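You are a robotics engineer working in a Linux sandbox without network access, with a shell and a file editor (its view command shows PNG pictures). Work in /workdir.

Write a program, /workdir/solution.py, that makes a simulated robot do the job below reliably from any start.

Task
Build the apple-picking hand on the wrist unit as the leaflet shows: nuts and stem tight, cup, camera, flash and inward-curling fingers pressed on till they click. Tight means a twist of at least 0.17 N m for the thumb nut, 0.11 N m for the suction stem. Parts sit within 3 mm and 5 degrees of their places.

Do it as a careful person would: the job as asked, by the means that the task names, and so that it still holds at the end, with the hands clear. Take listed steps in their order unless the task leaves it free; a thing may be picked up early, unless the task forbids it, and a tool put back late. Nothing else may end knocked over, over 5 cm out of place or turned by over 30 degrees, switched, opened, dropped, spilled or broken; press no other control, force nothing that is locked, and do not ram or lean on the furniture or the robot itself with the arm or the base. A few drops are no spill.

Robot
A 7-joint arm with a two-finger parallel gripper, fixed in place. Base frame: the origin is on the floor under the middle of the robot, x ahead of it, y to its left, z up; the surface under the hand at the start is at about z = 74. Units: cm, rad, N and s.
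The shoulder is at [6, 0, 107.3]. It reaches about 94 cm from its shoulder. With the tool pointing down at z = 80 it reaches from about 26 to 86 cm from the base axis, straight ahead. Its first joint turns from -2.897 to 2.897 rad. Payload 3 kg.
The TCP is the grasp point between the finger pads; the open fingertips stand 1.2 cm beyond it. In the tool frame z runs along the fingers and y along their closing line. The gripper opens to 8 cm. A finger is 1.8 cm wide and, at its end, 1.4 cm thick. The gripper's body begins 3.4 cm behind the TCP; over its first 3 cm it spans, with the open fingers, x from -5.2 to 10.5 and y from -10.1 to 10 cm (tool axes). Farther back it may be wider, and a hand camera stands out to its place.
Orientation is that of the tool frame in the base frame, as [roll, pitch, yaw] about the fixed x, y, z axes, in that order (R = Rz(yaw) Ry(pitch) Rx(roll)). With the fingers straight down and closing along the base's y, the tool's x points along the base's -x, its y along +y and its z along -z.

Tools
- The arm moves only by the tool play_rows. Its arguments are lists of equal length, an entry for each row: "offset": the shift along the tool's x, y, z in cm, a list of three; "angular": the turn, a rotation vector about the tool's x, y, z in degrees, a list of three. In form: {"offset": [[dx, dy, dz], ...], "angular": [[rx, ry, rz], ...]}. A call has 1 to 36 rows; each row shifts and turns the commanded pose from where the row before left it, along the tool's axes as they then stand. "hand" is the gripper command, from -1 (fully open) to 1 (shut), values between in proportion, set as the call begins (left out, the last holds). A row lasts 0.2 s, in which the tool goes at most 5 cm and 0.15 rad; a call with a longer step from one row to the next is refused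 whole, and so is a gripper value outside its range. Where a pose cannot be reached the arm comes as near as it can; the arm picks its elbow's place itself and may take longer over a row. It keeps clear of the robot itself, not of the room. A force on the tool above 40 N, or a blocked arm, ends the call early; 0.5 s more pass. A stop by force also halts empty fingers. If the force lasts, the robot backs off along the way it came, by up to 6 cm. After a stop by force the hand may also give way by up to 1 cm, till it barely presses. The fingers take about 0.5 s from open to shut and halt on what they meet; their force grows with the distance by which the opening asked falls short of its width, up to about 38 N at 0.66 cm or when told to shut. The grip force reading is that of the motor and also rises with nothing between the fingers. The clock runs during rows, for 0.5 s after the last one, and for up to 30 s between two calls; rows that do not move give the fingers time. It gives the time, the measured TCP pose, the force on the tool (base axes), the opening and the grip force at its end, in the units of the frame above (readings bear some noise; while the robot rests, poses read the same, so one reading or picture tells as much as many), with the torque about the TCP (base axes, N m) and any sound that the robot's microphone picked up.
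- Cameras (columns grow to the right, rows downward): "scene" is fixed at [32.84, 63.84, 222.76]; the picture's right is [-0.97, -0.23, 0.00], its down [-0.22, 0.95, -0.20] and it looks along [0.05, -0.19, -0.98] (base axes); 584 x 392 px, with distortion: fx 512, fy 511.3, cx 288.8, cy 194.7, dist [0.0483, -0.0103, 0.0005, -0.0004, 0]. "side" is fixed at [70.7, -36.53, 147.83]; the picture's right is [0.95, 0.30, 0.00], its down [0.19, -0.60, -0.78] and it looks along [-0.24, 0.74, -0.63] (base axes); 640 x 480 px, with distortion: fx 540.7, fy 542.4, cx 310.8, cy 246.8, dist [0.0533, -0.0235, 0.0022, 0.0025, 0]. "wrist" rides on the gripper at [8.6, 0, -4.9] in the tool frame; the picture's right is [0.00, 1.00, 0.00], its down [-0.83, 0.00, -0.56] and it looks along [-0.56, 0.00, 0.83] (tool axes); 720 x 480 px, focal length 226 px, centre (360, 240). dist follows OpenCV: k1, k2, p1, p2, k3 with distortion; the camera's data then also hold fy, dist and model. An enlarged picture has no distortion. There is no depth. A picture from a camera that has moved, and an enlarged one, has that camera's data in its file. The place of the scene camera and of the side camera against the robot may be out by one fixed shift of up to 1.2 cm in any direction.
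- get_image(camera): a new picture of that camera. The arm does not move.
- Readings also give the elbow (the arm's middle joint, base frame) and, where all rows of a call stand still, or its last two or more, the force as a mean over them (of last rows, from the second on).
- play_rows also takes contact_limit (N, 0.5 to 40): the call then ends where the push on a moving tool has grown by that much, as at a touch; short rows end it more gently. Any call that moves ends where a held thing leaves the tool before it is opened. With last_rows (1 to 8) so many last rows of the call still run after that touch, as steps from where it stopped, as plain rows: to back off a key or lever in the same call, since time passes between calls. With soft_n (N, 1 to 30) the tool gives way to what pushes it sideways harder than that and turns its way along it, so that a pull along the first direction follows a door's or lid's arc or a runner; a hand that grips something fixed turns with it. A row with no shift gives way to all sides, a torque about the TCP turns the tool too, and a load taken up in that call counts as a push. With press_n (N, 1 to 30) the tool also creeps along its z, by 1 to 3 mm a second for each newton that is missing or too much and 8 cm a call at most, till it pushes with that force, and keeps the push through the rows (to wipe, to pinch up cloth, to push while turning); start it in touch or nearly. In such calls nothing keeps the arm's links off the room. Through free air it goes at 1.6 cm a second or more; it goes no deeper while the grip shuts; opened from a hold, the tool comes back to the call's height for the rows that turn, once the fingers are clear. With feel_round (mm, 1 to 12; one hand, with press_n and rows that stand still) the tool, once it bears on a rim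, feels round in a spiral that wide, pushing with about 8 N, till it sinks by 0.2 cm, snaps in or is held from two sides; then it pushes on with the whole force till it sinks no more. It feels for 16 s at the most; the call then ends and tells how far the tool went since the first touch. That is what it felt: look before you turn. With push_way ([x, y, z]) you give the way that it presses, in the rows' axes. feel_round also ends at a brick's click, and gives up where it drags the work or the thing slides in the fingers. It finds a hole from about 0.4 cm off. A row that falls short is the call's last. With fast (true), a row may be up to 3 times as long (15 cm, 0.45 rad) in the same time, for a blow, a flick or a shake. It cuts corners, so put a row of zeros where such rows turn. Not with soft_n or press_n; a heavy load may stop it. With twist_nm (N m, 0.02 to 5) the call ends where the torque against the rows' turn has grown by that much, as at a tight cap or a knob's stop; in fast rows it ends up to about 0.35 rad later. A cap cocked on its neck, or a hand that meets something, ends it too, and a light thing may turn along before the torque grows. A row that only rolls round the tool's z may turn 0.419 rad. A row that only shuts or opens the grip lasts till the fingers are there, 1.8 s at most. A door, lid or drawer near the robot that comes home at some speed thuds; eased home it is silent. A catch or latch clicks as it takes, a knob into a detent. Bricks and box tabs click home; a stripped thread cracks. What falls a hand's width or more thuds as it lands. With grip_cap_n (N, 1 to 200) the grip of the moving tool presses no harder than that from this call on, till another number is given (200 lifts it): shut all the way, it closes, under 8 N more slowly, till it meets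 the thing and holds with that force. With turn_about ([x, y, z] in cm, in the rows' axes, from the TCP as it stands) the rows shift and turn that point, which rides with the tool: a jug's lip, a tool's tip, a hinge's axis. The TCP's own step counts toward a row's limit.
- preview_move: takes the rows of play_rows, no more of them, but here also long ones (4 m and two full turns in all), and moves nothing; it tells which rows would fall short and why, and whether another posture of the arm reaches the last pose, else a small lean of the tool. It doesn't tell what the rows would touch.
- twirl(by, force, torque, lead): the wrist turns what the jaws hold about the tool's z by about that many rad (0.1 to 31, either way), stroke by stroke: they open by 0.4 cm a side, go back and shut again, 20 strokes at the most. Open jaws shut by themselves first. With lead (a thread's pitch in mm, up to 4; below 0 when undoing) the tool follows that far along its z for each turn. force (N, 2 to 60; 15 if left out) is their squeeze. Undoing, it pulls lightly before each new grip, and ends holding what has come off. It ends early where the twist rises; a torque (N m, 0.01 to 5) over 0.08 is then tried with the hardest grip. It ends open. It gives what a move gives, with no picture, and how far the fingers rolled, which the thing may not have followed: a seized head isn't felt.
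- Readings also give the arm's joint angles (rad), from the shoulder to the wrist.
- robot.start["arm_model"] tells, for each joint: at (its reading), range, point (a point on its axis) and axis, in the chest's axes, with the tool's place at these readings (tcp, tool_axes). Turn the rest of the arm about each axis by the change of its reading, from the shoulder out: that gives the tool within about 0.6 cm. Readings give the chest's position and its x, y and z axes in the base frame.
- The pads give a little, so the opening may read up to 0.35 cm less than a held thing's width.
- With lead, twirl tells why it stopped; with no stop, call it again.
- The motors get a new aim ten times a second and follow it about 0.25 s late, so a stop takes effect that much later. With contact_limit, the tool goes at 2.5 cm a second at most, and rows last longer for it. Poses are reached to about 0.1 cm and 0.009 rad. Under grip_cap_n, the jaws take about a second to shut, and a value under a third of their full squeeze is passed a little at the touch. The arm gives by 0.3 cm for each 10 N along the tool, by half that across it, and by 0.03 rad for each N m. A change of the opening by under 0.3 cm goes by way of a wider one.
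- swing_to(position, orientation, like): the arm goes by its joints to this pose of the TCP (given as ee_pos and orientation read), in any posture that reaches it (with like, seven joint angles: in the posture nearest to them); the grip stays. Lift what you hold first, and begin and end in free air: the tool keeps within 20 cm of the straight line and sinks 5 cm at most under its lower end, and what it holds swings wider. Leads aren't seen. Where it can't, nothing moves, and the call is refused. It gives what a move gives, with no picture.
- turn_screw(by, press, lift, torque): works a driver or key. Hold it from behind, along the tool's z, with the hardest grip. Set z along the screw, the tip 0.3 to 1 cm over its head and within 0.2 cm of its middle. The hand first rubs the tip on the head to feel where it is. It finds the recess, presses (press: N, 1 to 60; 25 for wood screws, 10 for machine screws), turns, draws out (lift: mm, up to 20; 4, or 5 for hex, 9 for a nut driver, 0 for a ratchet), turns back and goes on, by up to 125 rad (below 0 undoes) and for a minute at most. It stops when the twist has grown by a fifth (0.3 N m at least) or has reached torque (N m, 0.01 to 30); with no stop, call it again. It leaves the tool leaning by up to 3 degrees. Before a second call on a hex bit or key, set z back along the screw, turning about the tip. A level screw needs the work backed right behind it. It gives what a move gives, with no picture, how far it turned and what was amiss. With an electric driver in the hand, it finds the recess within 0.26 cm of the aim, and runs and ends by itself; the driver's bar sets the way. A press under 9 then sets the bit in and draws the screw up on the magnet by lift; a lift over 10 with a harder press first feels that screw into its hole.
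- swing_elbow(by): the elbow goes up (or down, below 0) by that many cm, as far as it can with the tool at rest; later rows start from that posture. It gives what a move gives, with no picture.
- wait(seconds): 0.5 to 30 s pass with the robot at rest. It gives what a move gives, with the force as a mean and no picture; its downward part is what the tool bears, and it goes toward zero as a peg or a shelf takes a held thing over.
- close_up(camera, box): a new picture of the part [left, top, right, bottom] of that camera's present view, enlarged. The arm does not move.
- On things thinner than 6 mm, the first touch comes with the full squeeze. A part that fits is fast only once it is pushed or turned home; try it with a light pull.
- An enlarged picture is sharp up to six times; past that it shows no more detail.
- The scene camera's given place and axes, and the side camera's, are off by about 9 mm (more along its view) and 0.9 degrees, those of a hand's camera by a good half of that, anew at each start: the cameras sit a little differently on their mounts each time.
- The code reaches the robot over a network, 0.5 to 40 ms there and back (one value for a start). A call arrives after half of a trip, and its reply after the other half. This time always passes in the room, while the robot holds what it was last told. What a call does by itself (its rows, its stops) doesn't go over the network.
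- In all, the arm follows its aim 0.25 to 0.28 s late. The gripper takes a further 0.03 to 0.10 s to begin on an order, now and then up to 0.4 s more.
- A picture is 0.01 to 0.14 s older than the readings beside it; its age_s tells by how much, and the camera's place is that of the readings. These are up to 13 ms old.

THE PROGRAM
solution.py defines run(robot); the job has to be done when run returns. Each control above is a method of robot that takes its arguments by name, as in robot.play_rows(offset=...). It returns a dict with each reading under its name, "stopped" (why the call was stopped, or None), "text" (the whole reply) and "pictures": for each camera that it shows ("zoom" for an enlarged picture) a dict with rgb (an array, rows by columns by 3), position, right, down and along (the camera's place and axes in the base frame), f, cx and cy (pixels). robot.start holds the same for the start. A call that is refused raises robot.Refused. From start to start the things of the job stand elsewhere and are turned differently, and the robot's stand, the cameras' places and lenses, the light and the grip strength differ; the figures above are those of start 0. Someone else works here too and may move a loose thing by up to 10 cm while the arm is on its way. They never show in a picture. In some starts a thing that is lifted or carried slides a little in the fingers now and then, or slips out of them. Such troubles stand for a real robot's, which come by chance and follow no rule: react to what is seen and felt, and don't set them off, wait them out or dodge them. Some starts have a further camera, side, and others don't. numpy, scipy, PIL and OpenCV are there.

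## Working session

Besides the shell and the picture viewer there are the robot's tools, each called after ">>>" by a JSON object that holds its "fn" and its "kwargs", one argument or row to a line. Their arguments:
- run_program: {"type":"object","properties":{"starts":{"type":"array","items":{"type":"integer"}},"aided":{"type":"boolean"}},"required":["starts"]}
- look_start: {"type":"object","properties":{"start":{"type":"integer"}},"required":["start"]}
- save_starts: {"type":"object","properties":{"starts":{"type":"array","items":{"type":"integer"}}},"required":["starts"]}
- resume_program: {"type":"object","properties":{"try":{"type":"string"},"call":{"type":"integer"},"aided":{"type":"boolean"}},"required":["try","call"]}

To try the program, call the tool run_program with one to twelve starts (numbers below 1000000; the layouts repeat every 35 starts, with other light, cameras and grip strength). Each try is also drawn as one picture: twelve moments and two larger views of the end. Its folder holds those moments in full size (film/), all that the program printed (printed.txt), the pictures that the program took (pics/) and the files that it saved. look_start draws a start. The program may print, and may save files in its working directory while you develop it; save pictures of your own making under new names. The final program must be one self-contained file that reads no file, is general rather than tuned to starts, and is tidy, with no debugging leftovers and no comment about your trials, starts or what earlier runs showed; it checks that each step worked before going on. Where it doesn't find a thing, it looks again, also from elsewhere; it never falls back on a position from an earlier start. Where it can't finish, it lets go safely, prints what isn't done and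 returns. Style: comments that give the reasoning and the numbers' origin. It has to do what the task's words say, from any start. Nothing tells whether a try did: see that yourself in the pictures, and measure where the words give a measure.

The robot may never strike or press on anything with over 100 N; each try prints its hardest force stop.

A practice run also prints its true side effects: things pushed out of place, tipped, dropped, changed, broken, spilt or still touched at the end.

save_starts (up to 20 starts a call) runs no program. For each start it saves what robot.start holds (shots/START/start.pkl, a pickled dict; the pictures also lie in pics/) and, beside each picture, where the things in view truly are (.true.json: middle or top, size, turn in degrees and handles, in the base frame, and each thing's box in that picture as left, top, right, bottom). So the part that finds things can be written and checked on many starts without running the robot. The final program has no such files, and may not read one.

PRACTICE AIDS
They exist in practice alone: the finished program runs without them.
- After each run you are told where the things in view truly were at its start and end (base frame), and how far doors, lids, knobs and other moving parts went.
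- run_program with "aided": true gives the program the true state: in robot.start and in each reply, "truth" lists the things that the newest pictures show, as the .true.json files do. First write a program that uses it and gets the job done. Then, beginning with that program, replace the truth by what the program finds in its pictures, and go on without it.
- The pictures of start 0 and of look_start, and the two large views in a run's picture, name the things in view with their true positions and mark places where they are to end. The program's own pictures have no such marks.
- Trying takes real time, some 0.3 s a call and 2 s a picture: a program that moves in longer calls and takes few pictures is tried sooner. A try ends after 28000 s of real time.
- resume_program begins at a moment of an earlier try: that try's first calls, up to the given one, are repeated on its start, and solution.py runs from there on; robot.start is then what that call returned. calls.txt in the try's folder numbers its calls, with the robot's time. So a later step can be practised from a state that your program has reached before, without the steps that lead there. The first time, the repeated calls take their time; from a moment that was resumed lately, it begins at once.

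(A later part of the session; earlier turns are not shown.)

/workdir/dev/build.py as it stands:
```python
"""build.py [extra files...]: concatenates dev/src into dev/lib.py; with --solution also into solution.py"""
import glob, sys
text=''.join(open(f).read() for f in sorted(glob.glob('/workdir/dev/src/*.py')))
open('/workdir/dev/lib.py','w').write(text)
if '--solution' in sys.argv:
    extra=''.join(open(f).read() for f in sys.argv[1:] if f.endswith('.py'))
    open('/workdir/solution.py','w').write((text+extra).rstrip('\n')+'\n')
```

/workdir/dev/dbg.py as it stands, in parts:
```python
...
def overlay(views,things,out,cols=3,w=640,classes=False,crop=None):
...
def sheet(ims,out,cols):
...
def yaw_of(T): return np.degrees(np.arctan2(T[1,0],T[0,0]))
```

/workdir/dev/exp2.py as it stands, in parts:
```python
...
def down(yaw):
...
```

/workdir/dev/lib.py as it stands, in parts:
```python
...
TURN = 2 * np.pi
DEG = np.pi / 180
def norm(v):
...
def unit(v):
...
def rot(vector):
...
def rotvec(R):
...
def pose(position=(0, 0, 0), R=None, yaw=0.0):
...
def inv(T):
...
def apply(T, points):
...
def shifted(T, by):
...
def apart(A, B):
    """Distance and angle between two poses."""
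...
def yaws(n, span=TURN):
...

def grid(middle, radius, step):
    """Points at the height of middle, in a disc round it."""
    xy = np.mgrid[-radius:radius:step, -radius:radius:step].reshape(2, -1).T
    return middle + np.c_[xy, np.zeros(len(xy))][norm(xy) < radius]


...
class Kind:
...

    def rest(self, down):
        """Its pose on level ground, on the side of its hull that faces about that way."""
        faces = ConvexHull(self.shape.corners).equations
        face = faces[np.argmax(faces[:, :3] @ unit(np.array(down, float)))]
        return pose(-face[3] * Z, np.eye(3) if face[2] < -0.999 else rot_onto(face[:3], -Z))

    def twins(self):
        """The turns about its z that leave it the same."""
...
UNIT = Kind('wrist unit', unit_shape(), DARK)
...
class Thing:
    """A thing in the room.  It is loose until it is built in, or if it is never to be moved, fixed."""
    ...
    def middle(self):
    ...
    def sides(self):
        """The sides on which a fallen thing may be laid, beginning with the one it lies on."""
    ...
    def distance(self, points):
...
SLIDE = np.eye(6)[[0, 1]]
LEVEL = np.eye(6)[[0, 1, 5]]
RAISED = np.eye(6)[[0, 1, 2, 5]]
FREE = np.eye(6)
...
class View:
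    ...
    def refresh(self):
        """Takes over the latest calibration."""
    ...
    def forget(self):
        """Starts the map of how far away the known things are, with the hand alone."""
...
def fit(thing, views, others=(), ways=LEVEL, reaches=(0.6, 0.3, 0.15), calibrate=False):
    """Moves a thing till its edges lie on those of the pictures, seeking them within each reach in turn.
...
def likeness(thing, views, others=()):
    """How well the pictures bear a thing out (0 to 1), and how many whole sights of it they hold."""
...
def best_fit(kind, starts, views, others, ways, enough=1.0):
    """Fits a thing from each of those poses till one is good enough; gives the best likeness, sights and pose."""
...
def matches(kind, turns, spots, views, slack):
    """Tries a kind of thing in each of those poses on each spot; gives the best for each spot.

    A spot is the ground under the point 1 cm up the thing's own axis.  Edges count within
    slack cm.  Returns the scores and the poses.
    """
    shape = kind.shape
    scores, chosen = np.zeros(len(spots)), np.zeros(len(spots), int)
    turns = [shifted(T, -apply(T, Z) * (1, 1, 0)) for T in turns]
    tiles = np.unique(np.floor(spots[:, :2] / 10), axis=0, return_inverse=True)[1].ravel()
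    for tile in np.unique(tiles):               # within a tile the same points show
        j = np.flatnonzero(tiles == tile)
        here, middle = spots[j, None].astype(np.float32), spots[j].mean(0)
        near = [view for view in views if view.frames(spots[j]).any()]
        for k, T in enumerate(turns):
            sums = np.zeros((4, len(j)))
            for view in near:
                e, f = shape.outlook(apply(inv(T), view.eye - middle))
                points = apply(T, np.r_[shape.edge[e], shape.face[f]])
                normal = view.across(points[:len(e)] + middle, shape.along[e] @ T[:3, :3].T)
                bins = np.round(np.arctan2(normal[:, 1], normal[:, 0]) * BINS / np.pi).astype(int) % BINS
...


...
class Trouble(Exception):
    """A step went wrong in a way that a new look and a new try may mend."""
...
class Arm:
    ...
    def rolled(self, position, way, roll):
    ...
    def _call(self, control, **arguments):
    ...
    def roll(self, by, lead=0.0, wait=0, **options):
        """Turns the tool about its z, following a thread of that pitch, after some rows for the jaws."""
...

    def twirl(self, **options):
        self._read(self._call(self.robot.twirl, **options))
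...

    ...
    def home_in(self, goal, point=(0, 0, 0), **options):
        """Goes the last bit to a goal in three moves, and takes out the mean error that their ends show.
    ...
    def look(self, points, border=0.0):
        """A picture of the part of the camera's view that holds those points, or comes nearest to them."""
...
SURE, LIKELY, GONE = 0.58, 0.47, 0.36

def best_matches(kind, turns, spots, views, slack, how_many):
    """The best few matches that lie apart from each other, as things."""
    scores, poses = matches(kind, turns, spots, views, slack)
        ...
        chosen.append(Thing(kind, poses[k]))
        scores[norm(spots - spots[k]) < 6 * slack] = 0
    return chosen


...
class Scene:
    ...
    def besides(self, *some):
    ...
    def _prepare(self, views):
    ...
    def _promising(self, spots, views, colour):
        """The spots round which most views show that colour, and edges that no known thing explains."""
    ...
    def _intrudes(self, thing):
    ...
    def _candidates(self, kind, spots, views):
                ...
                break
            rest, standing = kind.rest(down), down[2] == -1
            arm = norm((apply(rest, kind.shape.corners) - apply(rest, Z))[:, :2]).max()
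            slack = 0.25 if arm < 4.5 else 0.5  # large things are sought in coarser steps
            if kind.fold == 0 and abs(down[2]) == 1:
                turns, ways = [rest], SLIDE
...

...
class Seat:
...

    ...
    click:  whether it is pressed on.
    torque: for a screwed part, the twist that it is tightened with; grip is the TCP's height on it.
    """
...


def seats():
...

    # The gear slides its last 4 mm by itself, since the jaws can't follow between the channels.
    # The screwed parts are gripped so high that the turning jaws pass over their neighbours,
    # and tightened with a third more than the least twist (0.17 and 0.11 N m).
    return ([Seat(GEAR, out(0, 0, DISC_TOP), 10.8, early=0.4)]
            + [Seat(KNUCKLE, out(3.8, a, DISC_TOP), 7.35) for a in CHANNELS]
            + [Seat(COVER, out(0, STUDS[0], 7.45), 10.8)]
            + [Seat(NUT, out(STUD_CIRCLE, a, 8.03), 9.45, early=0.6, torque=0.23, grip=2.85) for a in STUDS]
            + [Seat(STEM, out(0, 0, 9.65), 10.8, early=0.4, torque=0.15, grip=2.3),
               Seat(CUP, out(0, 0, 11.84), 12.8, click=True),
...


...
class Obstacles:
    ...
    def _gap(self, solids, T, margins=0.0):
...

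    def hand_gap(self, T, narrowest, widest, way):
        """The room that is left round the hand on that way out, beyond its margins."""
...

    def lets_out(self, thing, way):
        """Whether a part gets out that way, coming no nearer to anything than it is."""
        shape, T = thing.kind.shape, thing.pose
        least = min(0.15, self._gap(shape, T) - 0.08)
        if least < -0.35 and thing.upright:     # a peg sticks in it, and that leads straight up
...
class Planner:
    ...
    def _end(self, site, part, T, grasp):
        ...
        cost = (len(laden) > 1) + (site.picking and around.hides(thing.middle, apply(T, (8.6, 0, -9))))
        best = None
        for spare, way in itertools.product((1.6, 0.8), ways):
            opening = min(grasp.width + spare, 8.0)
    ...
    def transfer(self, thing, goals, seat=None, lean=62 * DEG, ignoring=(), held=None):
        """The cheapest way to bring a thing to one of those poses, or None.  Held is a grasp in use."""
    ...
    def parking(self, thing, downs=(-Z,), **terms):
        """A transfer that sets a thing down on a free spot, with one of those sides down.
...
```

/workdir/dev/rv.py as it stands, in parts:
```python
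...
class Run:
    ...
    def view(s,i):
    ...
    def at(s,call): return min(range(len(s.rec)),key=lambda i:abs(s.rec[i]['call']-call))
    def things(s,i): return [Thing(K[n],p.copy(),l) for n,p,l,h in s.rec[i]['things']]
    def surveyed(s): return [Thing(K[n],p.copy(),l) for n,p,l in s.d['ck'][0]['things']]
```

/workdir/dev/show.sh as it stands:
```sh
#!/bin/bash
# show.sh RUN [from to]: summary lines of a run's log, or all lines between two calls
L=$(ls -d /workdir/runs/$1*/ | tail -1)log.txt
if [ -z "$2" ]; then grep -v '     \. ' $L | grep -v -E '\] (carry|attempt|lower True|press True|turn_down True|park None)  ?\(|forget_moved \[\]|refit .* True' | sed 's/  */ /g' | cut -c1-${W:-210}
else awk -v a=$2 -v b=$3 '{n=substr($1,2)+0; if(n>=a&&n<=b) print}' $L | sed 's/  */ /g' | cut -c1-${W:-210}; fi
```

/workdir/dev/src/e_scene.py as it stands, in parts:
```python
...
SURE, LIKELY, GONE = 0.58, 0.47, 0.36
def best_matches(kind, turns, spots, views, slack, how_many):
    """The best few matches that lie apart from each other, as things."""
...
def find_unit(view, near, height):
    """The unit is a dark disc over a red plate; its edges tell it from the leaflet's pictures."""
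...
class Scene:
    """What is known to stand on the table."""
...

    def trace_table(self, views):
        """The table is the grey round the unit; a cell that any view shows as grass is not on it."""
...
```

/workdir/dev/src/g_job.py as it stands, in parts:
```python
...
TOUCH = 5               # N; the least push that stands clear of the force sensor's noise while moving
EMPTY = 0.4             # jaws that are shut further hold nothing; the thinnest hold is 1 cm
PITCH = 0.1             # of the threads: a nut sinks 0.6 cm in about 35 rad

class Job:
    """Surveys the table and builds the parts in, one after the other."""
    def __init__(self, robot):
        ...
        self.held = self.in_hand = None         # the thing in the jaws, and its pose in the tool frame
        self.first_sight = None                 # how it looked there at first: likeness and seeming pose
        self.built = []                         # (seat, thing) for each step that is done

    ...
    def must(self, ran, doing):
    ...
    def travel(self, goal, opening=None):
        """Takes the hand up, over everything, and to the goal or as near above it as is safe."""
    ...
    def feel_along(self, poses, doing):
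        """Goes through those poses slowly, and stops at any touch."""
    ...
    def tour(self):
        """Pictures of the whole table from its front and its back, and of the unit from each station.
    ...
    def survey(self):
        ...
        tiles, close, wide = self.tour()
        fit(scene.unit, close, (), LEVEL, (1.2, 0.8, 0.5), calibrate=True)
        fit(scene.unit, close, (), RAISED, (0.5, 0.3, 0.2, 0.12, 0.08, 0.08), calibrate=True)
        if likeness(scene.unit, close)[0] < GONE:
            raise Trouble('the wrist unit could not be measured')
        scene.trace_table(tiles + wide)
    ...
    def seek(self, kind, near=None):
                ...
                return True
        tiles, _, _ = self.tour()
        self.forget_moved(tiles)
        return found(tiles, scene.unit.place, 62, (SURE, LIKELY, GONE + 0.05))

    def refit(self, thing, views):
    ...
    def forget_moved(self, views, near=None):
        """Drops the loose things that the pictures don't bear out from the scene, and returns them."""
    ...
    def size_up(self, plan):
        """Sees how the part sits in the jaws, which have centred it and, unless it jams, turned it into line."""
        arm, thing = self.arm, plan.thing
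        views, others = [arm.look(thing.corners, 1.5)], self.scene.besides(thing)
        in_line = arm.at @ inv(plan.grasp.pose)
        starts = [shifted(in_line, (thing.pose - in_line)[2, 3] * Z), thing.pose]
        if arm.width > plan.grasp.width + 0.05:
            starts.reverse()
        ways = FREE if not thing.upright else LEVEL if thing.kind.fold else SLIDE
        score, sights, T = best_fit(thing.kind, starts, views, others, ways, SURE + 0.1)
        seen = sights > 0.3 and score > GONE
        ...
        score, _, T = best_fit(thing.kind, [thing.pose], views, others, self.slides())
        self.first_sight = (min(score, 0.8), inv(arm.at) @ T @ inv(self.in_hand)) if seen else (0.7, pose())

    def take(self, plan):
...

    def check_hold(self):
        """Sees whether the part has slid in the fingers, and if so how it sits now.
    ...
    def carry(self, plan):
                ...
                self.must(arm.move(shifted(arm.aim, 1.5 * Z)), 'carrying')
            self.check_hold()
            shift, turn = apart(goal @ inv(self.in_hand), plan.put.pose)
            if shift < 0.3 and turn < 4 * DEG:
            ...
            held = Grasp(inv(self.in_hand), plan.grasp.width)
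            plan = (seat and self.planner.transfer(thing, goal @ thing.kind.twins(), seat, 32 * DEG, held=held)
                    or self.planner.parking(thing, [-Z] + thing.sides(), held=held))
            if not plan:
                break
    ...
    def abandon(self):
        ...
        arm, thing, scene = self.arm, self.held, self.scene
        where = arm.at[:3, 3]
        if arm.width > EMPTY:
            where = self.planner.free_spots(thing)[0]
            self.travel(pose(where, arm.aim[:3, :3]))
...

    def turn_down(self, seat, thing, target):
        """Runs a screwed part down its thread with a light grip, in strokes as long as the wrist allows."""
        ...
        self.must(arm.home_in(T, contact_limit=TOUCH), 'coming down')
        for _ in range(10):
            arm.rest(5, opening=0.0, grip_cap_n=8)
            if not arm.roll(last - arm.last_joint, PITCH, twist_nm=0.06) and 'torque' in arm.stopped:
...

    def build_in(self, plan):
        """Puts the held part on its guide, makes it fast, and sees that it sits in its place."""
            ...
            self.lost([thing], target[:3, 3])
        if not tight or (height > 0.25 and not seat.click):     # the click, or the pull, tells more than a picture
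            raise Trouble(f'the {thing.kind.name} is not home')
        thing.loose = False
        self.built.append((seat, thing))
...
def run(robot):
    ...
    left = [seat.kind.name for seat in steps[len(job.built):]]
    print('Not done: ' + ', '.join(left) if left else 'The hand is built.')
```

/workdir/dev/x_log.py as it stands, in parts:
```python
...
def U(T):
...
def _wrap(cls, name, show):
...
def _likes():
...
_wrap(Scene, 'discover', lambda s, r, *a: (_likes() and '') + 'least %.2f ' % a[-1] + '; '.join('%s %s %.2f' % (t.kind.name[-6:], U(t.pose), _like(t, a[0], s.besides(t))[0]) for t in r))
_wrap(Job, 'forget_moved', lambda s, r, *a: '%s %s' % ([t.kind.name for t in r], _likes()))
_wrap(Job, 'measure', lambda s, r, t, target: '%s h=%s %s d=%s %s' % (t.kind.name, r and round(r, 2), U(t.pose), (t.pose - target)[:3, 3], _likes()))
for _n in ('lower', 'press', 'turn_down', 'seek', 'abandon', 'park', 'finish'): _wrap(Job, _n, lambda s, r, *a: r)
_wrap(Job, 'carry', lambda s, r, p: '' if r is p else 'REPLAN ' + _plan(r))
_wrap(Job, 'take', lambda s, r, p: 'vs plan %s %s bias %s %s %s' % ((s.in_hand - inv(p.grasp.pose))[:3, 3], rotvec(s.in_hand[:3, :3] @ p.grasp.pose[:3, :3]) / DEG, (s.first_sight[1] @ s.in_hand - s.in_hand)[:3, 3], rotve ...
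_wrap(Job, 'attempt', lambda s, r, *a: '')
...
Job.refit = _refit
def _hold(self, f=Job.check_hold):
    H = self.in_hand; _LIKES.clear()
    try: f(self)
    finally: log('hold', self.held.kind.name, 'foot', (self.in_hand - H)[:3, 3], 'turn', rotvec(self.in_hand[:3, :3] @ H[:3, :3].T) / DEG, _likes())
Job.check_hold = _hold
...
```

View /tmp/o.png

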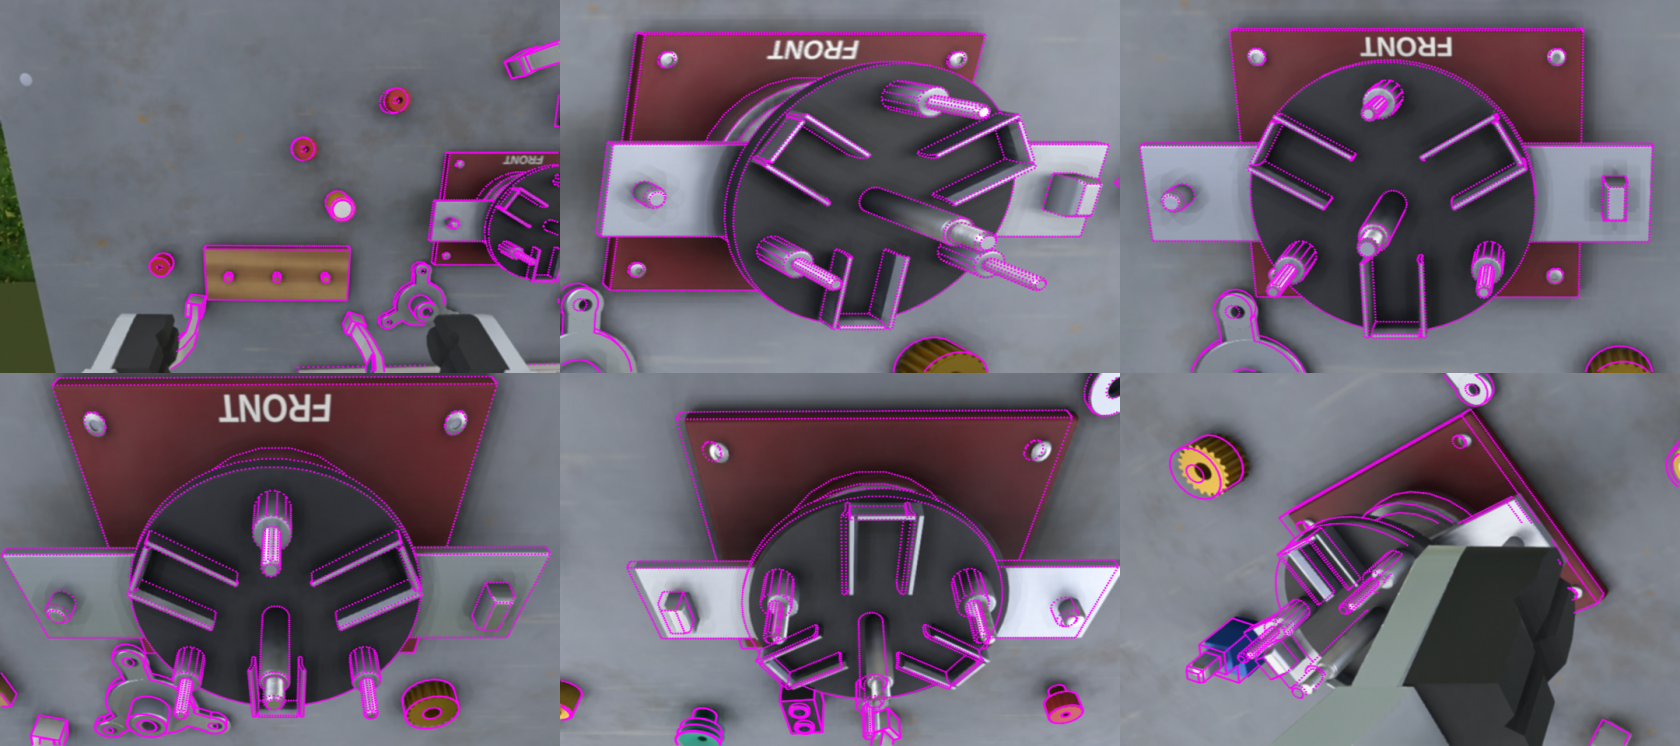

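```bash
cd /workdir && export OMP_NUM_THREADS=1 OPENBLAS_NUM_THREADS=1 && cat > dev/t_a.py <<'E'
from rv import *
R=Run(sys.argv[1]); T=R.surveyed(); U=T[0]
close=[R.view(i) for i in (2,4,7,9,11,13,16,18)]
def rep(tag):
    print(tag,U.place,'%.2f'%yaw_of(U.pose),R.lens.mount[:3,3],rotvec(R.lens.mount[:3,:3])*1000,' '.join('%.2f'%likeness(U,[v])[0] for v in close))
rep('as run')
for v in close:
    t=Thing(UNIT,U.pose.copy()); fit(t,[v],(),LEVEL,(1,.6,.3,.15,.1)); print('   ',t.place-U.place,'%.2f %.2f'%(yaw_of(t.pose)-yaw_of(U.pose),likeness(t,[v])[0]),v.eye-U.place)
for k in range(3):
    fit(U,close,(),RAISED,(0.8,0.5,0.3,0.2,0.12,0.08,0.08),calibrate=True); rep('again')
E
cd dev && python3 t_a.py 014_start4; python3 t_a.py 014_start19 | grep -v '^   '; python3 t_a.py 014_start11 | grep -v '^   '
```

```text
as run [68.03 -4.87 74.02] -89.98 [-0.63 -0.19  0.48] [ 5.83 -2.53  0.31] 0.69 0.75 0.64 0.69 0.35 0.36 0.51 0.30
    [-0.    0.01  0.  ] -0.02 0.69 [-10.13 -27.87  35.16]
    [-0.   -0.01  0.  ] -0.00 0.75 [-10.67   6.18  35.78]
    [0. 0. 0.] 0.02 0.64 [-10.32  40.08  35.39]
    [-0.01  0.01  0.  ] 0.08 0.71 [-12.99   0.53  21.6 ]
    [-0.01 -0.31  0.  ] 0.00 0.71 [14.23  1.14 21.48]
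    [-0.02 -0.43  0.  ] -0.11 0.62 [11.68 29.41 35.44]
    [ 0.05 -0.37  0.  ] -0.05 0.71 [11.76 -5.29 35.47]
    [-0.04 -0.68  0.  ] 0.01 0.52 [ 10.85 -43.36  34.99]
again [68.03 -5.05 74.  ] -89.98 [-0.78 -0.26  0.51] [ 3.65 -3.43  0.23] 0.70 0.75 0.64 0.66 0.66 0.60 0.71 0.47
again [68.03 -5.05 74.  ] -89.98 [-0.78 -0.26  0.51] [ 3.66 -3.43  0.23] 0.69 0.75 0.64 0.66 0.66 0.60 0.71 0.47
again [68.03 -5.05 74.  ] -89.98 [-0.78 -0.26  0.51] [ 3.65 -3.43  0.24] 0.70 0.75 0.64 0.66 0.66 0.60 0.71 0.47
as run [51.61 44.58 73.97] -45.02 [ 0.42 -0.59  0.92] [11.58 -6.12 -3.25] 0.68 0.74 0.68 0.73 0.66 0.64 0.73 0.51
again [51.61 44.57 73.97] -45.02 [ 0.41 -0.6   0.92] [11.35 -5.98 -3.24] 0.68 0.74 0.69 0.73 0.70 0.63 0.74 0.50
again [51.61 44.57 73.97] -45.02 [ 0.41 -0.6   0.92] [11.4  -5.97 -3.23] 0.68 0.74 0.69 0.73 0.70 0.63 0.74 0.50
again [51.61 44.57 73.97] -45.02 [ 0.41 -0.6   0.92] [11.39 -5.97 -3.23] 0.68 0.74 0.69 0.73 0.70 0.63 0.74 0.50
as run [48.11 33.89 74.02] -45.00 [0.17 0.43 0.77] [-0.44  5.   -4.53] 0.68 0.72 0.65 0.70 0.68 0.63 0.74 0.74
again [48.11 33.89 74.01] -44.99 [0.17 0.44 0.77] [ 0.07  4.99 -4.42] 0.67 0.72 0.67 0.71 0.69 0.63 0.73 0.73
again [48.11 33.89 74.01] -44.99 [0.17 0.44 0.77] [ 0.07  4.98 -4.42] 0.67 0.72 0.67 0.71 0.69 0.63 0.73 0.73
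again [48.11 33.89 74.01] -44.99 [0.17 0.44 0.77] [ 0.07  4.98 -4.42] 0.67 0.72 0.67 0.71 0.69 0.63 0.73 0.73
```

```bash
cd /workdir && export OMP_NUM_THREADS=1 OPENBLAS_NUM_THREADS=1 && python3 - <<'E'
def sub(f,a,b):
    s=open(f).read(); assert s.count(a)==1,(f,a,s.count(a)); open(f,'w').write(s.replace(a,b))
sub('dev/src/e_scene.py','''    def trace_table(self, views):''','''    def calibrate(self, views):
        """Finds the unit's true place and the camera's true mount; tells whether most views then agree.

        Each view alone puts the unit somewhere else, by up to twice the mount's error.  The shift
        of the mount that explains this is the start for a fit of all edges in all views.
        """
        whole, lens, rows = self.unit, views[0].lens, []
        for view in views:
            view.forget()
            turn = pose(R=whole.pose[:3, :3])
            for seeming in best_matches(UNIT, [turn], grid(whole.place, 4, 0.3), [view], 0.3, 1):
                fit(seeming, [view], reaches=(0.5, 0.3))
                ray = seeming.middle - view.eye
                rate = (np.outer(ray / ray[2], Z) - np.eye(3)) @ view.pose[:3, :3]
                trust = likeness(seeming, [view])[0] ** 2
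                rows += [trust * np.c_[np.eye(2), rate[:2], (seeming.place - whole.place)[:2]]]
        rows = np.concatenate(rows + [0.02 * np.eye(5, 6)])
        x = np.linalg.lstsq(rows[:, :5], rows[:, 5], rcond=None)[0]
        whole.pose, lens.mount = shifted(whole.pose, np.r_[x[:2], 0]), lens.mount @ pose(x[2:])
        for view in views:
            view.refresh()
        fit(whole, views, (), RAISED, (0.8, 0.6, 0.5, 0.3, 0.2, 0.12, 0.08, 0.08), calibrate=True)
        return np.median([likeness(whole, [view])[0] for view in views]) > LIKELY

    def trace_table(self, views):''')
sub('dev/src/g_job.py','''        fit(scene.unit, close, (), LEVEL, (1.2, 0.8, 0.5), calibrate=True)
        fit(scene.unit, close, (), RAISED, (0.5, 0.3, 0.2, 0.12, 0.08, 0.08), calibrate=True)
        if likeness(scene.unit, close)[0] < GONE:
''','''        if not scene.calibrate(close):
''')
E
python3 dev/build.py; cat > dev/t_a.py <<'E'
from rv import *
rng=np.random.default_rng(1)
for run in sys.argv[1:]:
  R=Run(run); T=R.surveyed(); M=R.lens.mount.copy()
  close=[R.view(i) for i in (2,4,7,9,11,13,16,18)]
  for k in range(2):
    R.lens.mount=pose() if k==0 else M@pose(rng.normal(0,.8,3),rot(rng.normal(0,.008,3)))
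    t=time.time(); v0=R.view(0); U=find_unit(v0,np.array([6,0,107.3]),74.0); S=Scene(U); ok=S.calibrate(close)
    print(run[4:],ok,U.place,'%.2f'%yaw_of(U.pose),R.lens.mount[:3,3],rotvec(R.lens.mount[:3,:3])*1000,' '.join('%.2f'%likeness(U,[v])[0] for v in close),'%.0fs'%(time.time()-t))
  t=Thing(UNIT,U.pose.copy()); fit(t,[close[-1]],(),LEVEL,(.6,.3,.15,.1)); print('     last',t.place-U.place,'%.2f'%likeness(t,[close[-1]])[0],close[-1].eye-U.place, 'age',R.rec[18]['pic'].get('age_s'))
E
cd dev; python3 t_a.py 014_start4 014_start19 014_start2 > /tmp/1.txt & python3 t_a.py 014_start11 013_start1 013_start6; wait; cat /tmp/1.txt
```

```text
start11 True [48.11 33.89 74.01] -44.99 [0.17 0.44 0.77] [ 0.07  4.98 -4.42] 0.67 0.72 0.67 0.71 0.69 0.63 0.73 0.73 19s
start11 True [48.11 33.89 74.01] -44.99 [0.17 0.44 0.77] [ 0.07  4.98 -4.42] 0.67 0.72 0.67 0.71 0.69 0.63 0.73 0.73 10s
     last [0.02 0.03 0.  ] 0.74 [ 31.46 -19.3   34.92] age 0.031
start1 True [44.57 37.49 73.99] -44.99 [-0.07 -0.01 -1.08] [-1.23 -6.94  2.56] 0.68 0.71 0.66 0.70 0.70 0.66 0.72 0.62 11s
start1 True [44.57 37.49 73.99] -44.99 [-0.07 -0.01 -1.08] [-1.28 -6.94  2.56] 0.68 0.71 0.66 0.70 0.70 0.66 0.72 0.62 10s
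     last [-0.08  0.07  0.  ] 0.70 [ 31.84 -17.74  36.51] age 0.037
start6 True [42.99 44.99 73.98] -89.98 [-0.07 -0.19  0.38] [ 4.51 -7.14 -3.59] 0.66 0.73 0.66 0.66 0.69 0.67 0.67 0.62 10s
start6 True [42.99 44.99 73.98] -89.98 [-0.07 -0.19  0.38] [ 4.5  -7.14 -3.59] 0.66 0.73 0.66 0.66 0.69 0.67 0.67 0.62 9s
     last [-0.    0.01  0.  ] 0.62 [ 11.21 -39.46  35.7 ] age 0.039
start4 True [68.03 -5.05 74.  ] -89.98 [-0.78 -0.26  0.51] [ 3.64 -3.43  0.23] 0.69 0.75 0.64 0.66 0.66 0.60 0.71 0.47 21s
start4 True [68.03 -5.05 74.  ] -89.98 [-0.78 -0.26  0.51] [ 3.64 -3.43  0.23] 0.69 0.75 0.64 0.66 0.66 0.60 0.71 0.47 12s
     last [ 0.02 -0.24  0.  ] 0.54 [ 10.98 -43.08  34.99] age 0.048
start19 True [51.61 44.57 73.97] -45.02 [ 0.41 -0.6   0.92] [11.4  -5.98 -3.23] 0.68 0.74 0.69 0.73 0.70 0.63 0.74 0.50 11s
start19 True [51.61 44.57 73.97] -45.02 [ 0.41 -0.6   0.92] [11.39 -5.98 -3.23] 0.68 0.74 0.69 0.73 0.70 0.63 0.74 0.50 10s
     last [-0.17  0.16  0.  ] 0.66 [ 39.44 -23.47  34.44] age 0.033
start2 True [48.07 40.98 74.  ] -45.00 [-0.19  0.19  1.17] [ 2.49 -4.77  5.44] 0.70 0.75 0.65 0.71 0.71 0.62 0.74 0.60 10s
start2 True [48.07 40.98 74.  ] -45.00 [-0.19  0.19  1.17] [ 2.49 -4.77  5.45] 0.70 0.75 0.65 0.71 0.71 0.62 0.74 0.60 10s
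     last [-0.15  0.14  0.  ] 0.68 [ 37.68 -23.35  34.49] age 0.031
```

```bash
cd /workdir/dev && export OMP_NUM_THREADS=1 OPENBLAS_NUM_THREADS=1 && cat > t_b.py <<'E'
from rv import *
R=Run('014_start4'); O=np.array(R.d['offsets']); print(O.mean(0),O.std(0)); print((O[:20]-O.mean(0)).T)
U=R.surveyed()[0]; close=[R.view(i) for i in (2,4,7,9,11,13,16,18)]; S=Scene(U); S.calibrate(close)
overlay([close[7],close[5],R.view(17)],[U],'/tmp/o.png',cols=3,w=620)
print([ (v.f, v.centre) for v in close])
E
python3 t_b.py; W=200 ./show.sh 014_start4 14 26 | grep play
```

```text
[-0.02  0.13 -0.01] [0.02 0.02 0.02]
[[-0.02  0.01  0.01 -0.   -0.   -0.   -0.01 -0.02  0.   -0.01  0.02  0.02 -0.01 -0.01  0.    0.01  0.01  0.01  0.    0.  ]
 [ 0.02 -0.01 -0.03  0.02  0.03  0.04 -0.01  0.02 -0.03 -0.03 -0.01 -0.01 -0.02  0.   -0.   -0.03 -0.04  0.04  0.02 -0.  ]
 [ 0.01 -0.01 -0.03  0.    0.    0.   -0.01 -0.04 -0.    0.02  0.01 -0.   -0.01 -0.01  0.01  0.04  0.03  0.03  0.04 -0.01]]
[(876.9, array([-395.3,  177.6])), (937.4, array([529.2, 169.2])), (876.9, array([1393. ,  185.3])), (578.4, array([367.2, 464.2])), (543.7, array([366.7, 431.5])), (876.9, array([-387.6,  166. ])), (226.5, array([359.5, 239.5])), (970.8, array([ 908.1, -154.8]))]
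[14 22/59] . play offs=24 hand=-1.0 -> [ 0.3 4.13 20.27] y89.8 t20.0 F [-0.1 -0.9 -0.8] Tz 0.02 w 8.01 q7 -3.06 
[17 29/67] . play offs=9 hand=-1.0 -> [-27.97 4.59 28.43] y89.9 t19.9 F [-0.7 -0.2 0.5] Tz 0.04 w 8.01 q7 -2.49 
[20 31/73] . play offs=9 hand=-1.0 -> [ 6.17 4.63 28.48] y85.5 t19.9 F [1.1 0.5 1.2] Tz 0.00 w 8.01 q7 -3.15 
[24 34/81] . play offs=9 hand=-1.0 -> [40.1 4.63 28.38] y55.3 t19.8 F [0.6 0.2 0.7] Tz 0.01 w 8.01 q7 -3.18 
```

View /tmp/o.png

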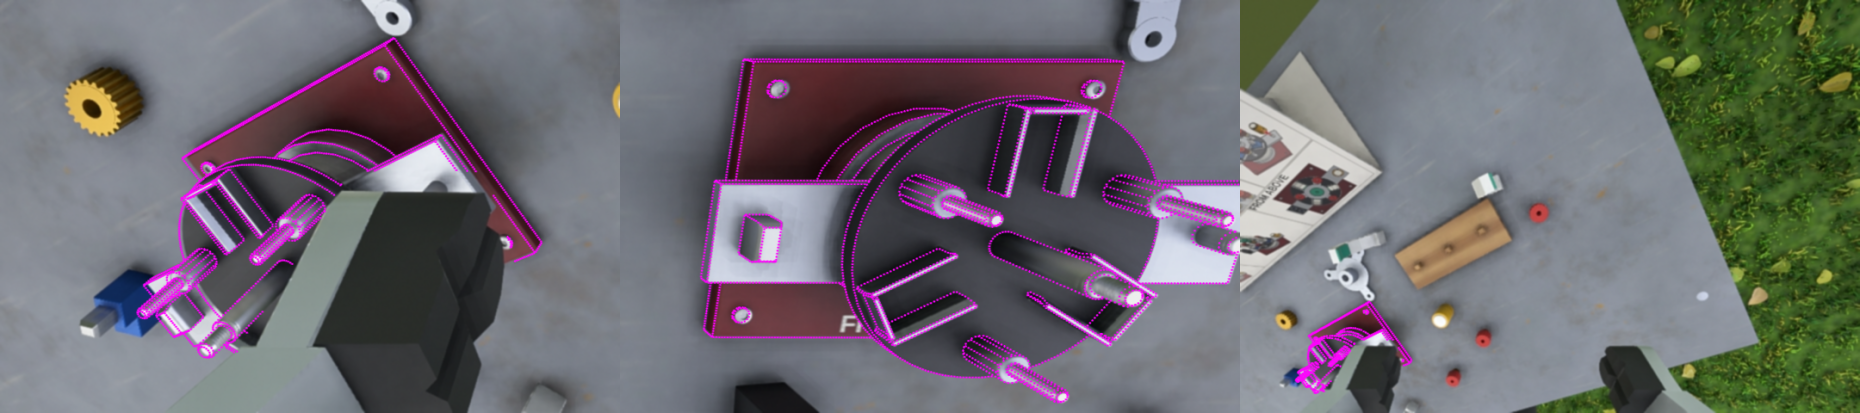

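```bash
cd /workdir/dev && export OMP_NUM_THREADS=1 OPENBLAS_NUM_THREADS=1 && cat > t_b.py <<'E'
from rv import *
ims=[]
for a in sys.argv[1:]:
    run,calls=a.split(':'); R=Run(run)
    for c in calls.split(','):
        i=R.at(int(c)); r=R.rec[i]; T=R.things(i); h=[t for t,x in zip(T,r['things']) if x[3]]
        v=R.view(i)
        im=overlay([v],h,None,w=460)[0]; cv2.putText(im,'%s %d w%.2f'%(run,r['call'],r['width']),(3,14),0,0.5,(0,255,255),1); ims.append(im)
sheet(ims,'/tmp/o.png',4)
E
python3 t_b.py 014_start11:108,118,166,571,577,647,694,700; W=330 ./show.sh 014_start11 573 586 | grep -E 'hold|meas'; grep -h 'hold curved' ../runs/014_start{2,11,19}/log.txt | cut -c1-150
```

```text
[577 1204/2282] hold curved finger foot [-0. -0. 0.05] turn [0. 0.45 0. ] 0.42/0.8 0.50/0.8 0.42/0.8 0.30/1.0 0.26/1.0 0.32/1.0 0.26/1.0 0.28/1.0 0.32/1.0 0.24/1.0 0.22/1.0 0.27/1.0
[586 1220/2304] measure curved finger h=0.01 [-0.08 4.67 8.2 ] y91.1 t0.0 d=[0.01 0.01 0. ] 0.76/0.9 (0s)
[486 1002/1908] hold curved finger foot [0. 0. 0.] turn [0. 0. 0.] 0.85/0.8
[509 1034/1960] hold curved finger foot [0. 0. 0.] turn [0. 0. 0.] 0.83/1.0
[532 1072/2026] hold curved finger foot [0. 0. 0.] turn [0. 0. 0.] 0.70/1.0
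[555 1104/2083] hold curved finger foot [0. 0. 0.] turn [0. 0. 0.] 0.82/1.0
[578 1137/2136] hold curved finger foot [0. 0. 0.] turn [0. 0. 0.] 0.81/1.0
[577 1204/2282] hold curved finger foot [-0.   -0.    0.05] turn [0.   0.45 0.  ] 0.42/0.8 0.50/0.8 0.42/0.8 0.30/1.0 0.26/1.0 0.32/1.0 0.26/1.0 0.28/
[601 1247/2345] hold curved finger foot [0. 0. 0.] turn [0. 0. 0.] 0.88/0.9
[624 1282/2410] hold curved finger foot [0. 0. 0.] turn [0. 0. 0.] 0.81/1.0
[647 1310/2458] hold curved finger foot [0. 0. 0.] turn [0. 0. 0.] 0.76/1.0
[700 1396/2609] hold curved finger foot [0. 0. 0.] turn [0. 0. 0.] 0.30/0.8 0.23/0.9 0.30/0.8 0.22/0.6 0.17/0.8 0.19/0.7 0.18/0.8 0.28/0.8 0.25/0.6 0.
[723 1452/2704] hold curved finger foot [0. 0. 0.] turn [0. 0. 0.] 0.74/1.0
[746 1481/2773] hold curved finger foot [0. 0. 0.] turn [0. 0. 0.] 0.86/1.0
[510 1159/2235] hold curved finger foot [0. 0. 0.] turn [0. 0. 0.] 0.79/0.9
[534 1200/2305] hold curved finger foot [0. 0. 0.] turn [0. 0. 0.] 0.82/1.0
[557 1228/2352] hold curved finger foot [0. 0. 0.] turn [0. 0. 0.] 0.80/1.0
[580 1258/2412] hold curved finger foot [0. 0. 0.] turn [0. 0. 0.] 0.84/1.0
```

View /tmp/o.png

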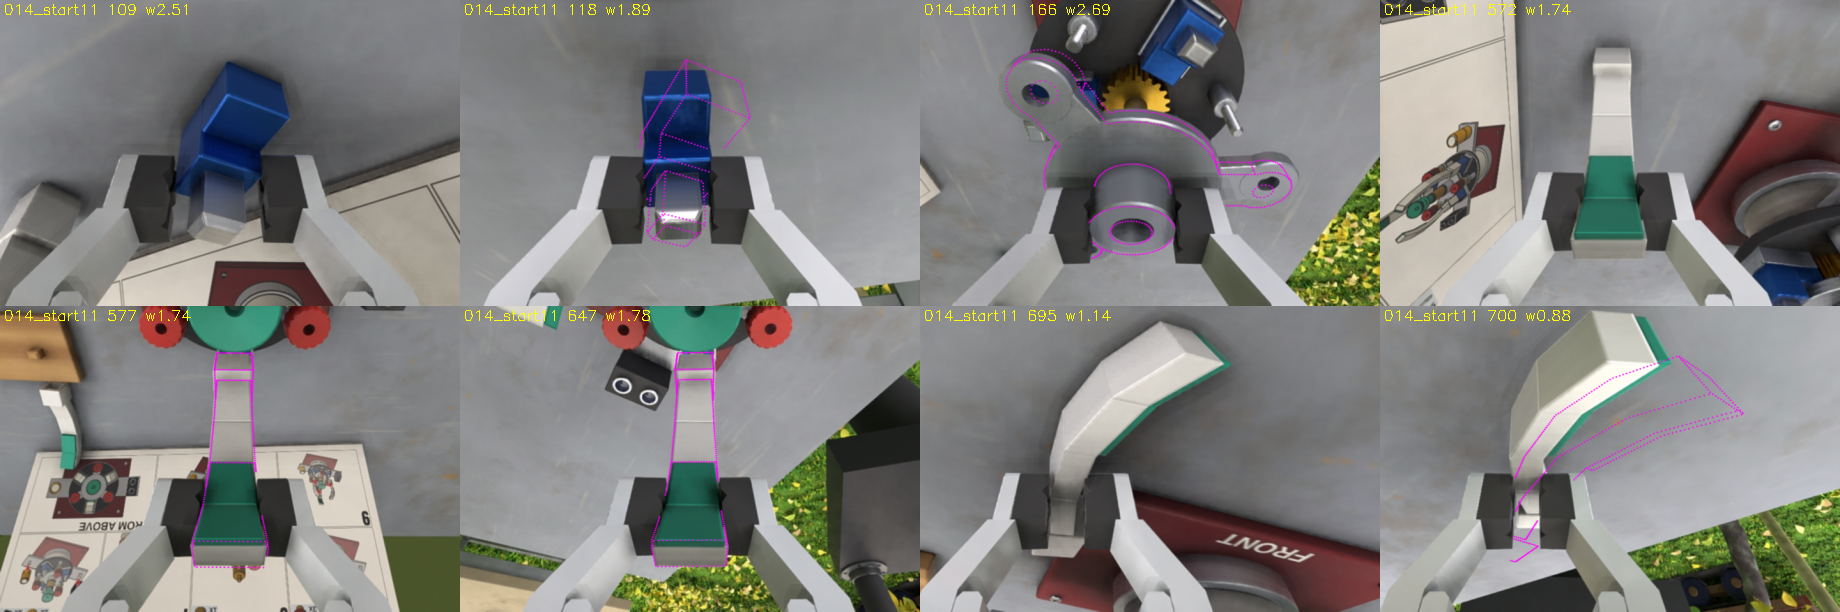

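```bash
cd /workdir && export OMP_NUM_THREADS=1 OPENBLAS_NUM_THREADS=1 && cat > dev/ed.py <<'E'
A,B,C,D,E,P,G=['/workdir/dev/src/'+n+'.py' for n in 'a_geometry b_shapes c_vision d_arm e_scene f_plan g_job'.split()]
def sub(f,a,b):
    s=open(f).read(); assert s.count(a)==1,(f,a,s.count(a)); open(f,'w').write(s.replace(a,b))
def between(f,a,b,new):
    s=open(f).read(); assert s.count(a)==1,(f,a,s.count(a)); i=s.index(a); j=s.index(b,i+1); open(f,'w').write(s[:i]+new+s[j:])
E
cd dev && python3 - <<'E'
from ed import *
# ---- tightening
between(D,'    def twirl(self, **options):','    def rest(self','''    def twist(self, readings):
        """The mean torque about the vertical that the resting tool feels; one reading errs by 0.025 N m."""
        return np.mean([self._call(self.robot.wait, seconds=0.5)['wrist_torque'][2] for _ in range(readings)])

''')
between(G,'    def turn_down(self','    def build_in','''    def tighten(self, least):
        """Turns on in small steps with the hardest grip; returns the most twist that the part has borne.

        A twist that stays while the arm rests proves the part that tight.  Near 0.2 N m the
        pads begin to slip, and bite anew on each of the head's flats, 0.75 rad apart.
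        """
        arm, borne = self.arm, 0.0
        arm.rest(5, opening=0.0, grip_cap_n=200)
        while borne < least + SPARE_TWIST and arm.last_joint < arm.roll_range[1] - 0.2:
            self.must(arm.roll(0.06), 'tightening')
            if arm.reply['wrist_torque'][2] > least + SPARE_TWIST - 0.02:
                borne = max(borne, arm.twist(4))
        return borne

    def turn_down(self, seat, thing, target):
        """Runs a screwed part down its thread and tightens it; tells whether it is surely tight.

        The strokes are as long as the wrist allows.  Their grip is so light that it slips
        rather than overtighten the part.
        """
        arm, opening = self.arm, thing.kind.holds[0][2] + 0.8
        first, last = arm.roll_range + (0.15, -0.15)
        T = arm.rolled(np.r_[target[:2, 3], thing.pose[2, 3] + seat.grip], -Z, first + 0.2)
        self.travel(T, opening)
        self.must(arm.home_in(T, contact_limit=TOUCH), 'coming down')
        for _ in range(10):
            arm.rest(5, opening=0.0, grip_cap_n=8)
            if not arm.roll(last - arm.last_joint, PITCH, twist_nm=0.06) and 'torque' in arm.stopped:
                break
            arm.roll(first - arm.last_joint, wait=2, opening=opening)
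        arm.roll(min(0, last - 2.5 - arm.last_joint), wait=2, opening=opening)      # room for three flats
        borne = self.tighten(seat.torque)
        arm.rest(4, opening=opening)
        self.feel_along([shifted(arm.aim, 4 * Z)], 'drawing back')
        return borne > seat.torque + SPARE_TWIST / 2

''')
sub(G,"PITCH = 0.1 ","SPARE_TWIST = 0.04      # N m beyond the least; three times the error of four readings' mean\nPITCH = 0.1 ")
sub(P,'''    # The screwed parts are gripped so high that the turning jaws pass over their neighbours,
    # and tightened with a third more than the least twist (0.17 and 0.11 N m).
''','''    # The screwed parts are gripped so high that the turning jaws pass over their neighbours.
''')
sub(P,'torque=0.23','torque=0.17'); sub(P,'torque=0.15','torque=0.11')
sub(P,"the twist that it is tightened with;","the least twist that counts as tight;")
sub(G,'''        if not tight or (height > 0.25 and not seat.click):     # the click, or the pull, tells more than a picture
            raise Trouble(f'the {thing.kind.name} is not home')
''','''        if height > 0.25 and not (seat.click or seat.torque and tight):     # these tell more than a picture
            raise Trouble(f'the {thing.kind.name} is not home')
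        if not tight:
            self.doubts.append(f'a {thing.kind.name} slipped in the jaws before it was surely tight')
''')
sub(G,"        self.built = []  ","        self.doubts = []                        # what could not be made sure of\n        self.built = []  ")
sub(G,"    print('Not done: ' + ', '.join(left) if left else 'The hand is built.')","    print('Not done: ' + ', '.join(left) if left else 'The hand is built.', *job.doubts, sep='\\n')")
# ---- a jam that comes free
sub(G,'''        self.first_sight = (min(score, 0.8), inv(arm.at) @ T @ inv(self.in_hand)) if seen else (0.7, pose())
''','''        error = inv(arm.at) @ T @ inv(self.in_hand)
        self.first_sight = (arm.width, min(score, 0.8), error) if seen else (arm.width, 0.7, pose())
''')
sub(G,"# how it looked there at first: likeness and seeming pose","# the jaws' width then, its likeness, and the seeing's error")
sub(G,"    def check_hold(self):","    def check_hold(self, plan):")
sub(G,'''        views, others = [arm.look(thing.corners, 1.5)], self.scene.besides(thing)
        first_score, error = self.first_sight
''','''        width, first_score, error = self.first_sight
        if abs(arm.width - width) > 0.12:       # it was jammed askew, and has come into line
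            return self.size_up(plan)
        views, others = [arm.look(thing.corners, 1.5)], self.scene.besides(thing)
''')
sub(G,"            self.check_hold()\n","            self.check_hold(plan)\n")
sub(G,"        ways = FREE if not thing.upright else LEVEL if thing.kind.fold else SLIDE\n        score, sights, T = best_fit(thing.kind, starts, views, others, ways, SURE + 0.1)",
      "        ways = FREE if not thing.upright else LEVEL if thing.kind.fold else SLIDE\n        score, sights, T = best_fit(thing.kind, starts, views, others, ways, SURE + 0.1)")
sub(G,'''            plan = (seat and self.planner.transfer(thing, goal @ thing.kind.twins(), seat, 32 * DEG, held=held)
                    or self.planner.parking(thing, [-Z] + thing.sides(), held=held))
''','''            plan = (seat and self.planner.transfer(thing, goal @ thing.kind.twins(), seat, held=held)
                    or self.planner.parking(thing, (-Z,) + thing.kind.lies, held=held))
''')
sub(P,'''        best = None
        for spare, way in''','''        in_line = Thing(site.kind, T @ inv(grasp.pose))         # where jaws that stand askew will turn it
        if apart(in_line.pose, part)[1] > DEG and not (around.gap(in_line) > 0 and around.lets_out(in_line, laden)):
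            cost += 6
        best = None
        for spare, way in''')
sub(P,'''    def hand_gap(self''','''    def gap(self, thing):
        return self._gap(thing.kind.shape, thing.pose)

    def hand_gap(self''')
sub(P,"least = min(0.15, self._gap(shape, T) - 0.08)","least = min(0.15, self.gap(thing) - 0.08)")
# ---- search anywhere
sub(C,'''    A spot is the ground under the point 1 cm up the thing's own axis.  Edges count within
    slack cm.  Returns the scores and the poses.
''','''    Edges count within slack cm.  Returns the scores and the poses.
''')
sub(C,"    turns = [shifted(T, -apply(T, Z) * (1, 1, 0)) for T in turns]\n","")
sub(E,'''            rest, standing = kind.rest(down), down[2] == -1
            arm = norm((apply(rest, kind.shape.corners) - apply(rest, Z))[:, :2]).max()
''','''            rest, standing = kind.rest(down), down[2] == -1
            rest = shifted(rest, -apply(rest, Z) * (1, 1, 0))   # the spot lies under the point 1 cm up its axis
            arm = norm(apply(rest, kind.shape.corners)[:, :2]).max()
''')
open(E,'w').write(open(E).read().rstrip('\n')+'''

    def rummage(self, kind, views, middle, radius):
        """Seeks a thing that has come to rest on others, at any height and in any attitude; tells if it is found."""
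        shape = kind.shape
        slack = 0.35 if shape.radius < 4 else 0.7
        self._prepare(views)
        spots = np.concatenate([grid(np.r_[middle[:2], self.table + z], radius, 1.6 * slack)
                                for z in np.arange(0.8, 15, 1.6 * slack)])
        spots = self._promising(spots - Z, views, kind.colour) + Z
        room = np.min([thing.distance(spots) for thing in self.things], axis=0, initial=np.inf)
        spots = spots[(room > 0.2) & (room < shape.radius)]
        turns = [shifted(T, -apply(T, shape.middle)) for T in attitudes(2.5 * slack / shape.radius, kind.fold)]
        found = best_matches(kind, turns, spots, views, slack, 10, apart_by=2)
        for thing in found:
            thing.loose = True
            fit(thing, views, self.things, FREE, (1.2, 0.9, 0.6, 0.4, 0.25, 0.15))
        scores = [0 if self._intrudes(thing) else score * sights / (sights + 0.2)
                  for thing in found for score, sights in [likeness(thing, views, self.things)]]
        if max(scores, default=0) < LIKELY:
            return False
        self.things.append(found[np.argmax(scores)])
        return True


''')
sub(E,"def best_matches(kind, turns, spots, views, slack, how_many):\n    \"\"\"The best few matches that lie apart from each other, as things.\"\"\"","def best_matches(kind, turns, spots, views, slack, how_many, apart_by=6):\n    \"\"\"The best few matches that lie some slacks apart from each other, as things.\"\"\"")
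sub(E,"< 6 * slack] = 0","< apart_by * slack] = 0")
sub(A,'''def grid(middle''','''def attitudes(step, fold):
    """All attitudes, about step apart, of a thing that looks the same in so many turns about its z."""
    n = int(2 * TURN / step ** 2)
    spins = yaws(int(TURN / fold / step) + 1, TURN / fold) if fold else [pose()]
    # The thing's axis runs over the sphere in a spiral that turns by the golden angle.
    return [pose(yaw=2.39996 * k) @ pose(R=rot(np.arccos(1 - (2 * k + 1) / n) * Y)) @ spin
            for k in range(n) for spin in spins]


def grid(middle''')
sub(G,'''        tiles, _, _ = self.tour()
        self.forget_moved(tiles)
        return found(tiles, scene.unit.place, 62, (SURE, LIKELY, GONE + 0.05))
''','''        tiles, close, _ = self.tour()
        self.forget_moved(tiles)
        return (found(tiles, scene.unit.place, 62, (SURE, LIKELY))
                or scene.rummage(kind, close[1:-1], scene.unit.place, 16)
                or near is not None and scene.rummage(kind, views, near, 17)
                or found(tiles, scene.unit.place, 62, (GONE + 0.05,)))
''')
sub(G,'''        where = arm.at[:3, 3]
        if arm.width > EMPTY:
''','''        back = thing.place - arm.at[:3, 3]      # a fall is noticed late, so it lies some way back
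        where = arm.at[:3, 3] + unit(back) * min(norm(back) / 2, 10)
        if arm.width > EMPTY:
''')
sub(G,"        for _ in range(10):\n            try:","        for _ in range(16):\n            try:")
E
python3 - <<'E'
from ed import *
f='/workdir/dev/x_log.py'
sub(f,"'turn_down', 'seek',","'turn_down', 'tighten', 'seek',")
sub(f,"def _hold(self, f=Job.check_hold):","def _hold(self, plan, f=Job.check_hold):"); sub(f,"try: f(self)\n","try: f(self, plan)\n")
sub(f,"(s.first_sight[1] @ s.in_hand - s.in_hand)[:3, 3], rotvec(s.first_sight[1][:3, :3])","(s.first_sight[2] @ s.in_hand - s.in_hand)[:3, 3], rotvec(s.first_sight[2][:3, :3])")
sub(f,"_wrap(Job, 'forget_moved'","_wrap(Scene, 'rummage', lambda s, r, k, *a: '%s %s %s %s' % (k.name, r, r and U(s.things[-1].pose), _likes()))\n_wrap(Job, 'forget_moved'")
E
python3 build.py; sed -n '/^def build_in/,+3p' src/g_job.py; grep -n 'twirl' src/*.py
```

```text
Traceback (most recent call last):
  File "<stdin>", line 132, in <module>
  File "/workdir/dev/ed.py", line 3, in sub
    s=open(f).read(); assert s.count(a)==1,(f,a,s.count(a)); open(f,'w').write(s.replace(a,b))
                             ^^^^^^^^^^^^^
AssertionError: ('/workdir/dev/src/e_scene.py', 'def best_matches(kind, turns, spots, views, slack, how_many):\n    """The best few matches that lie apart from each other, as things."""', 0)
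```

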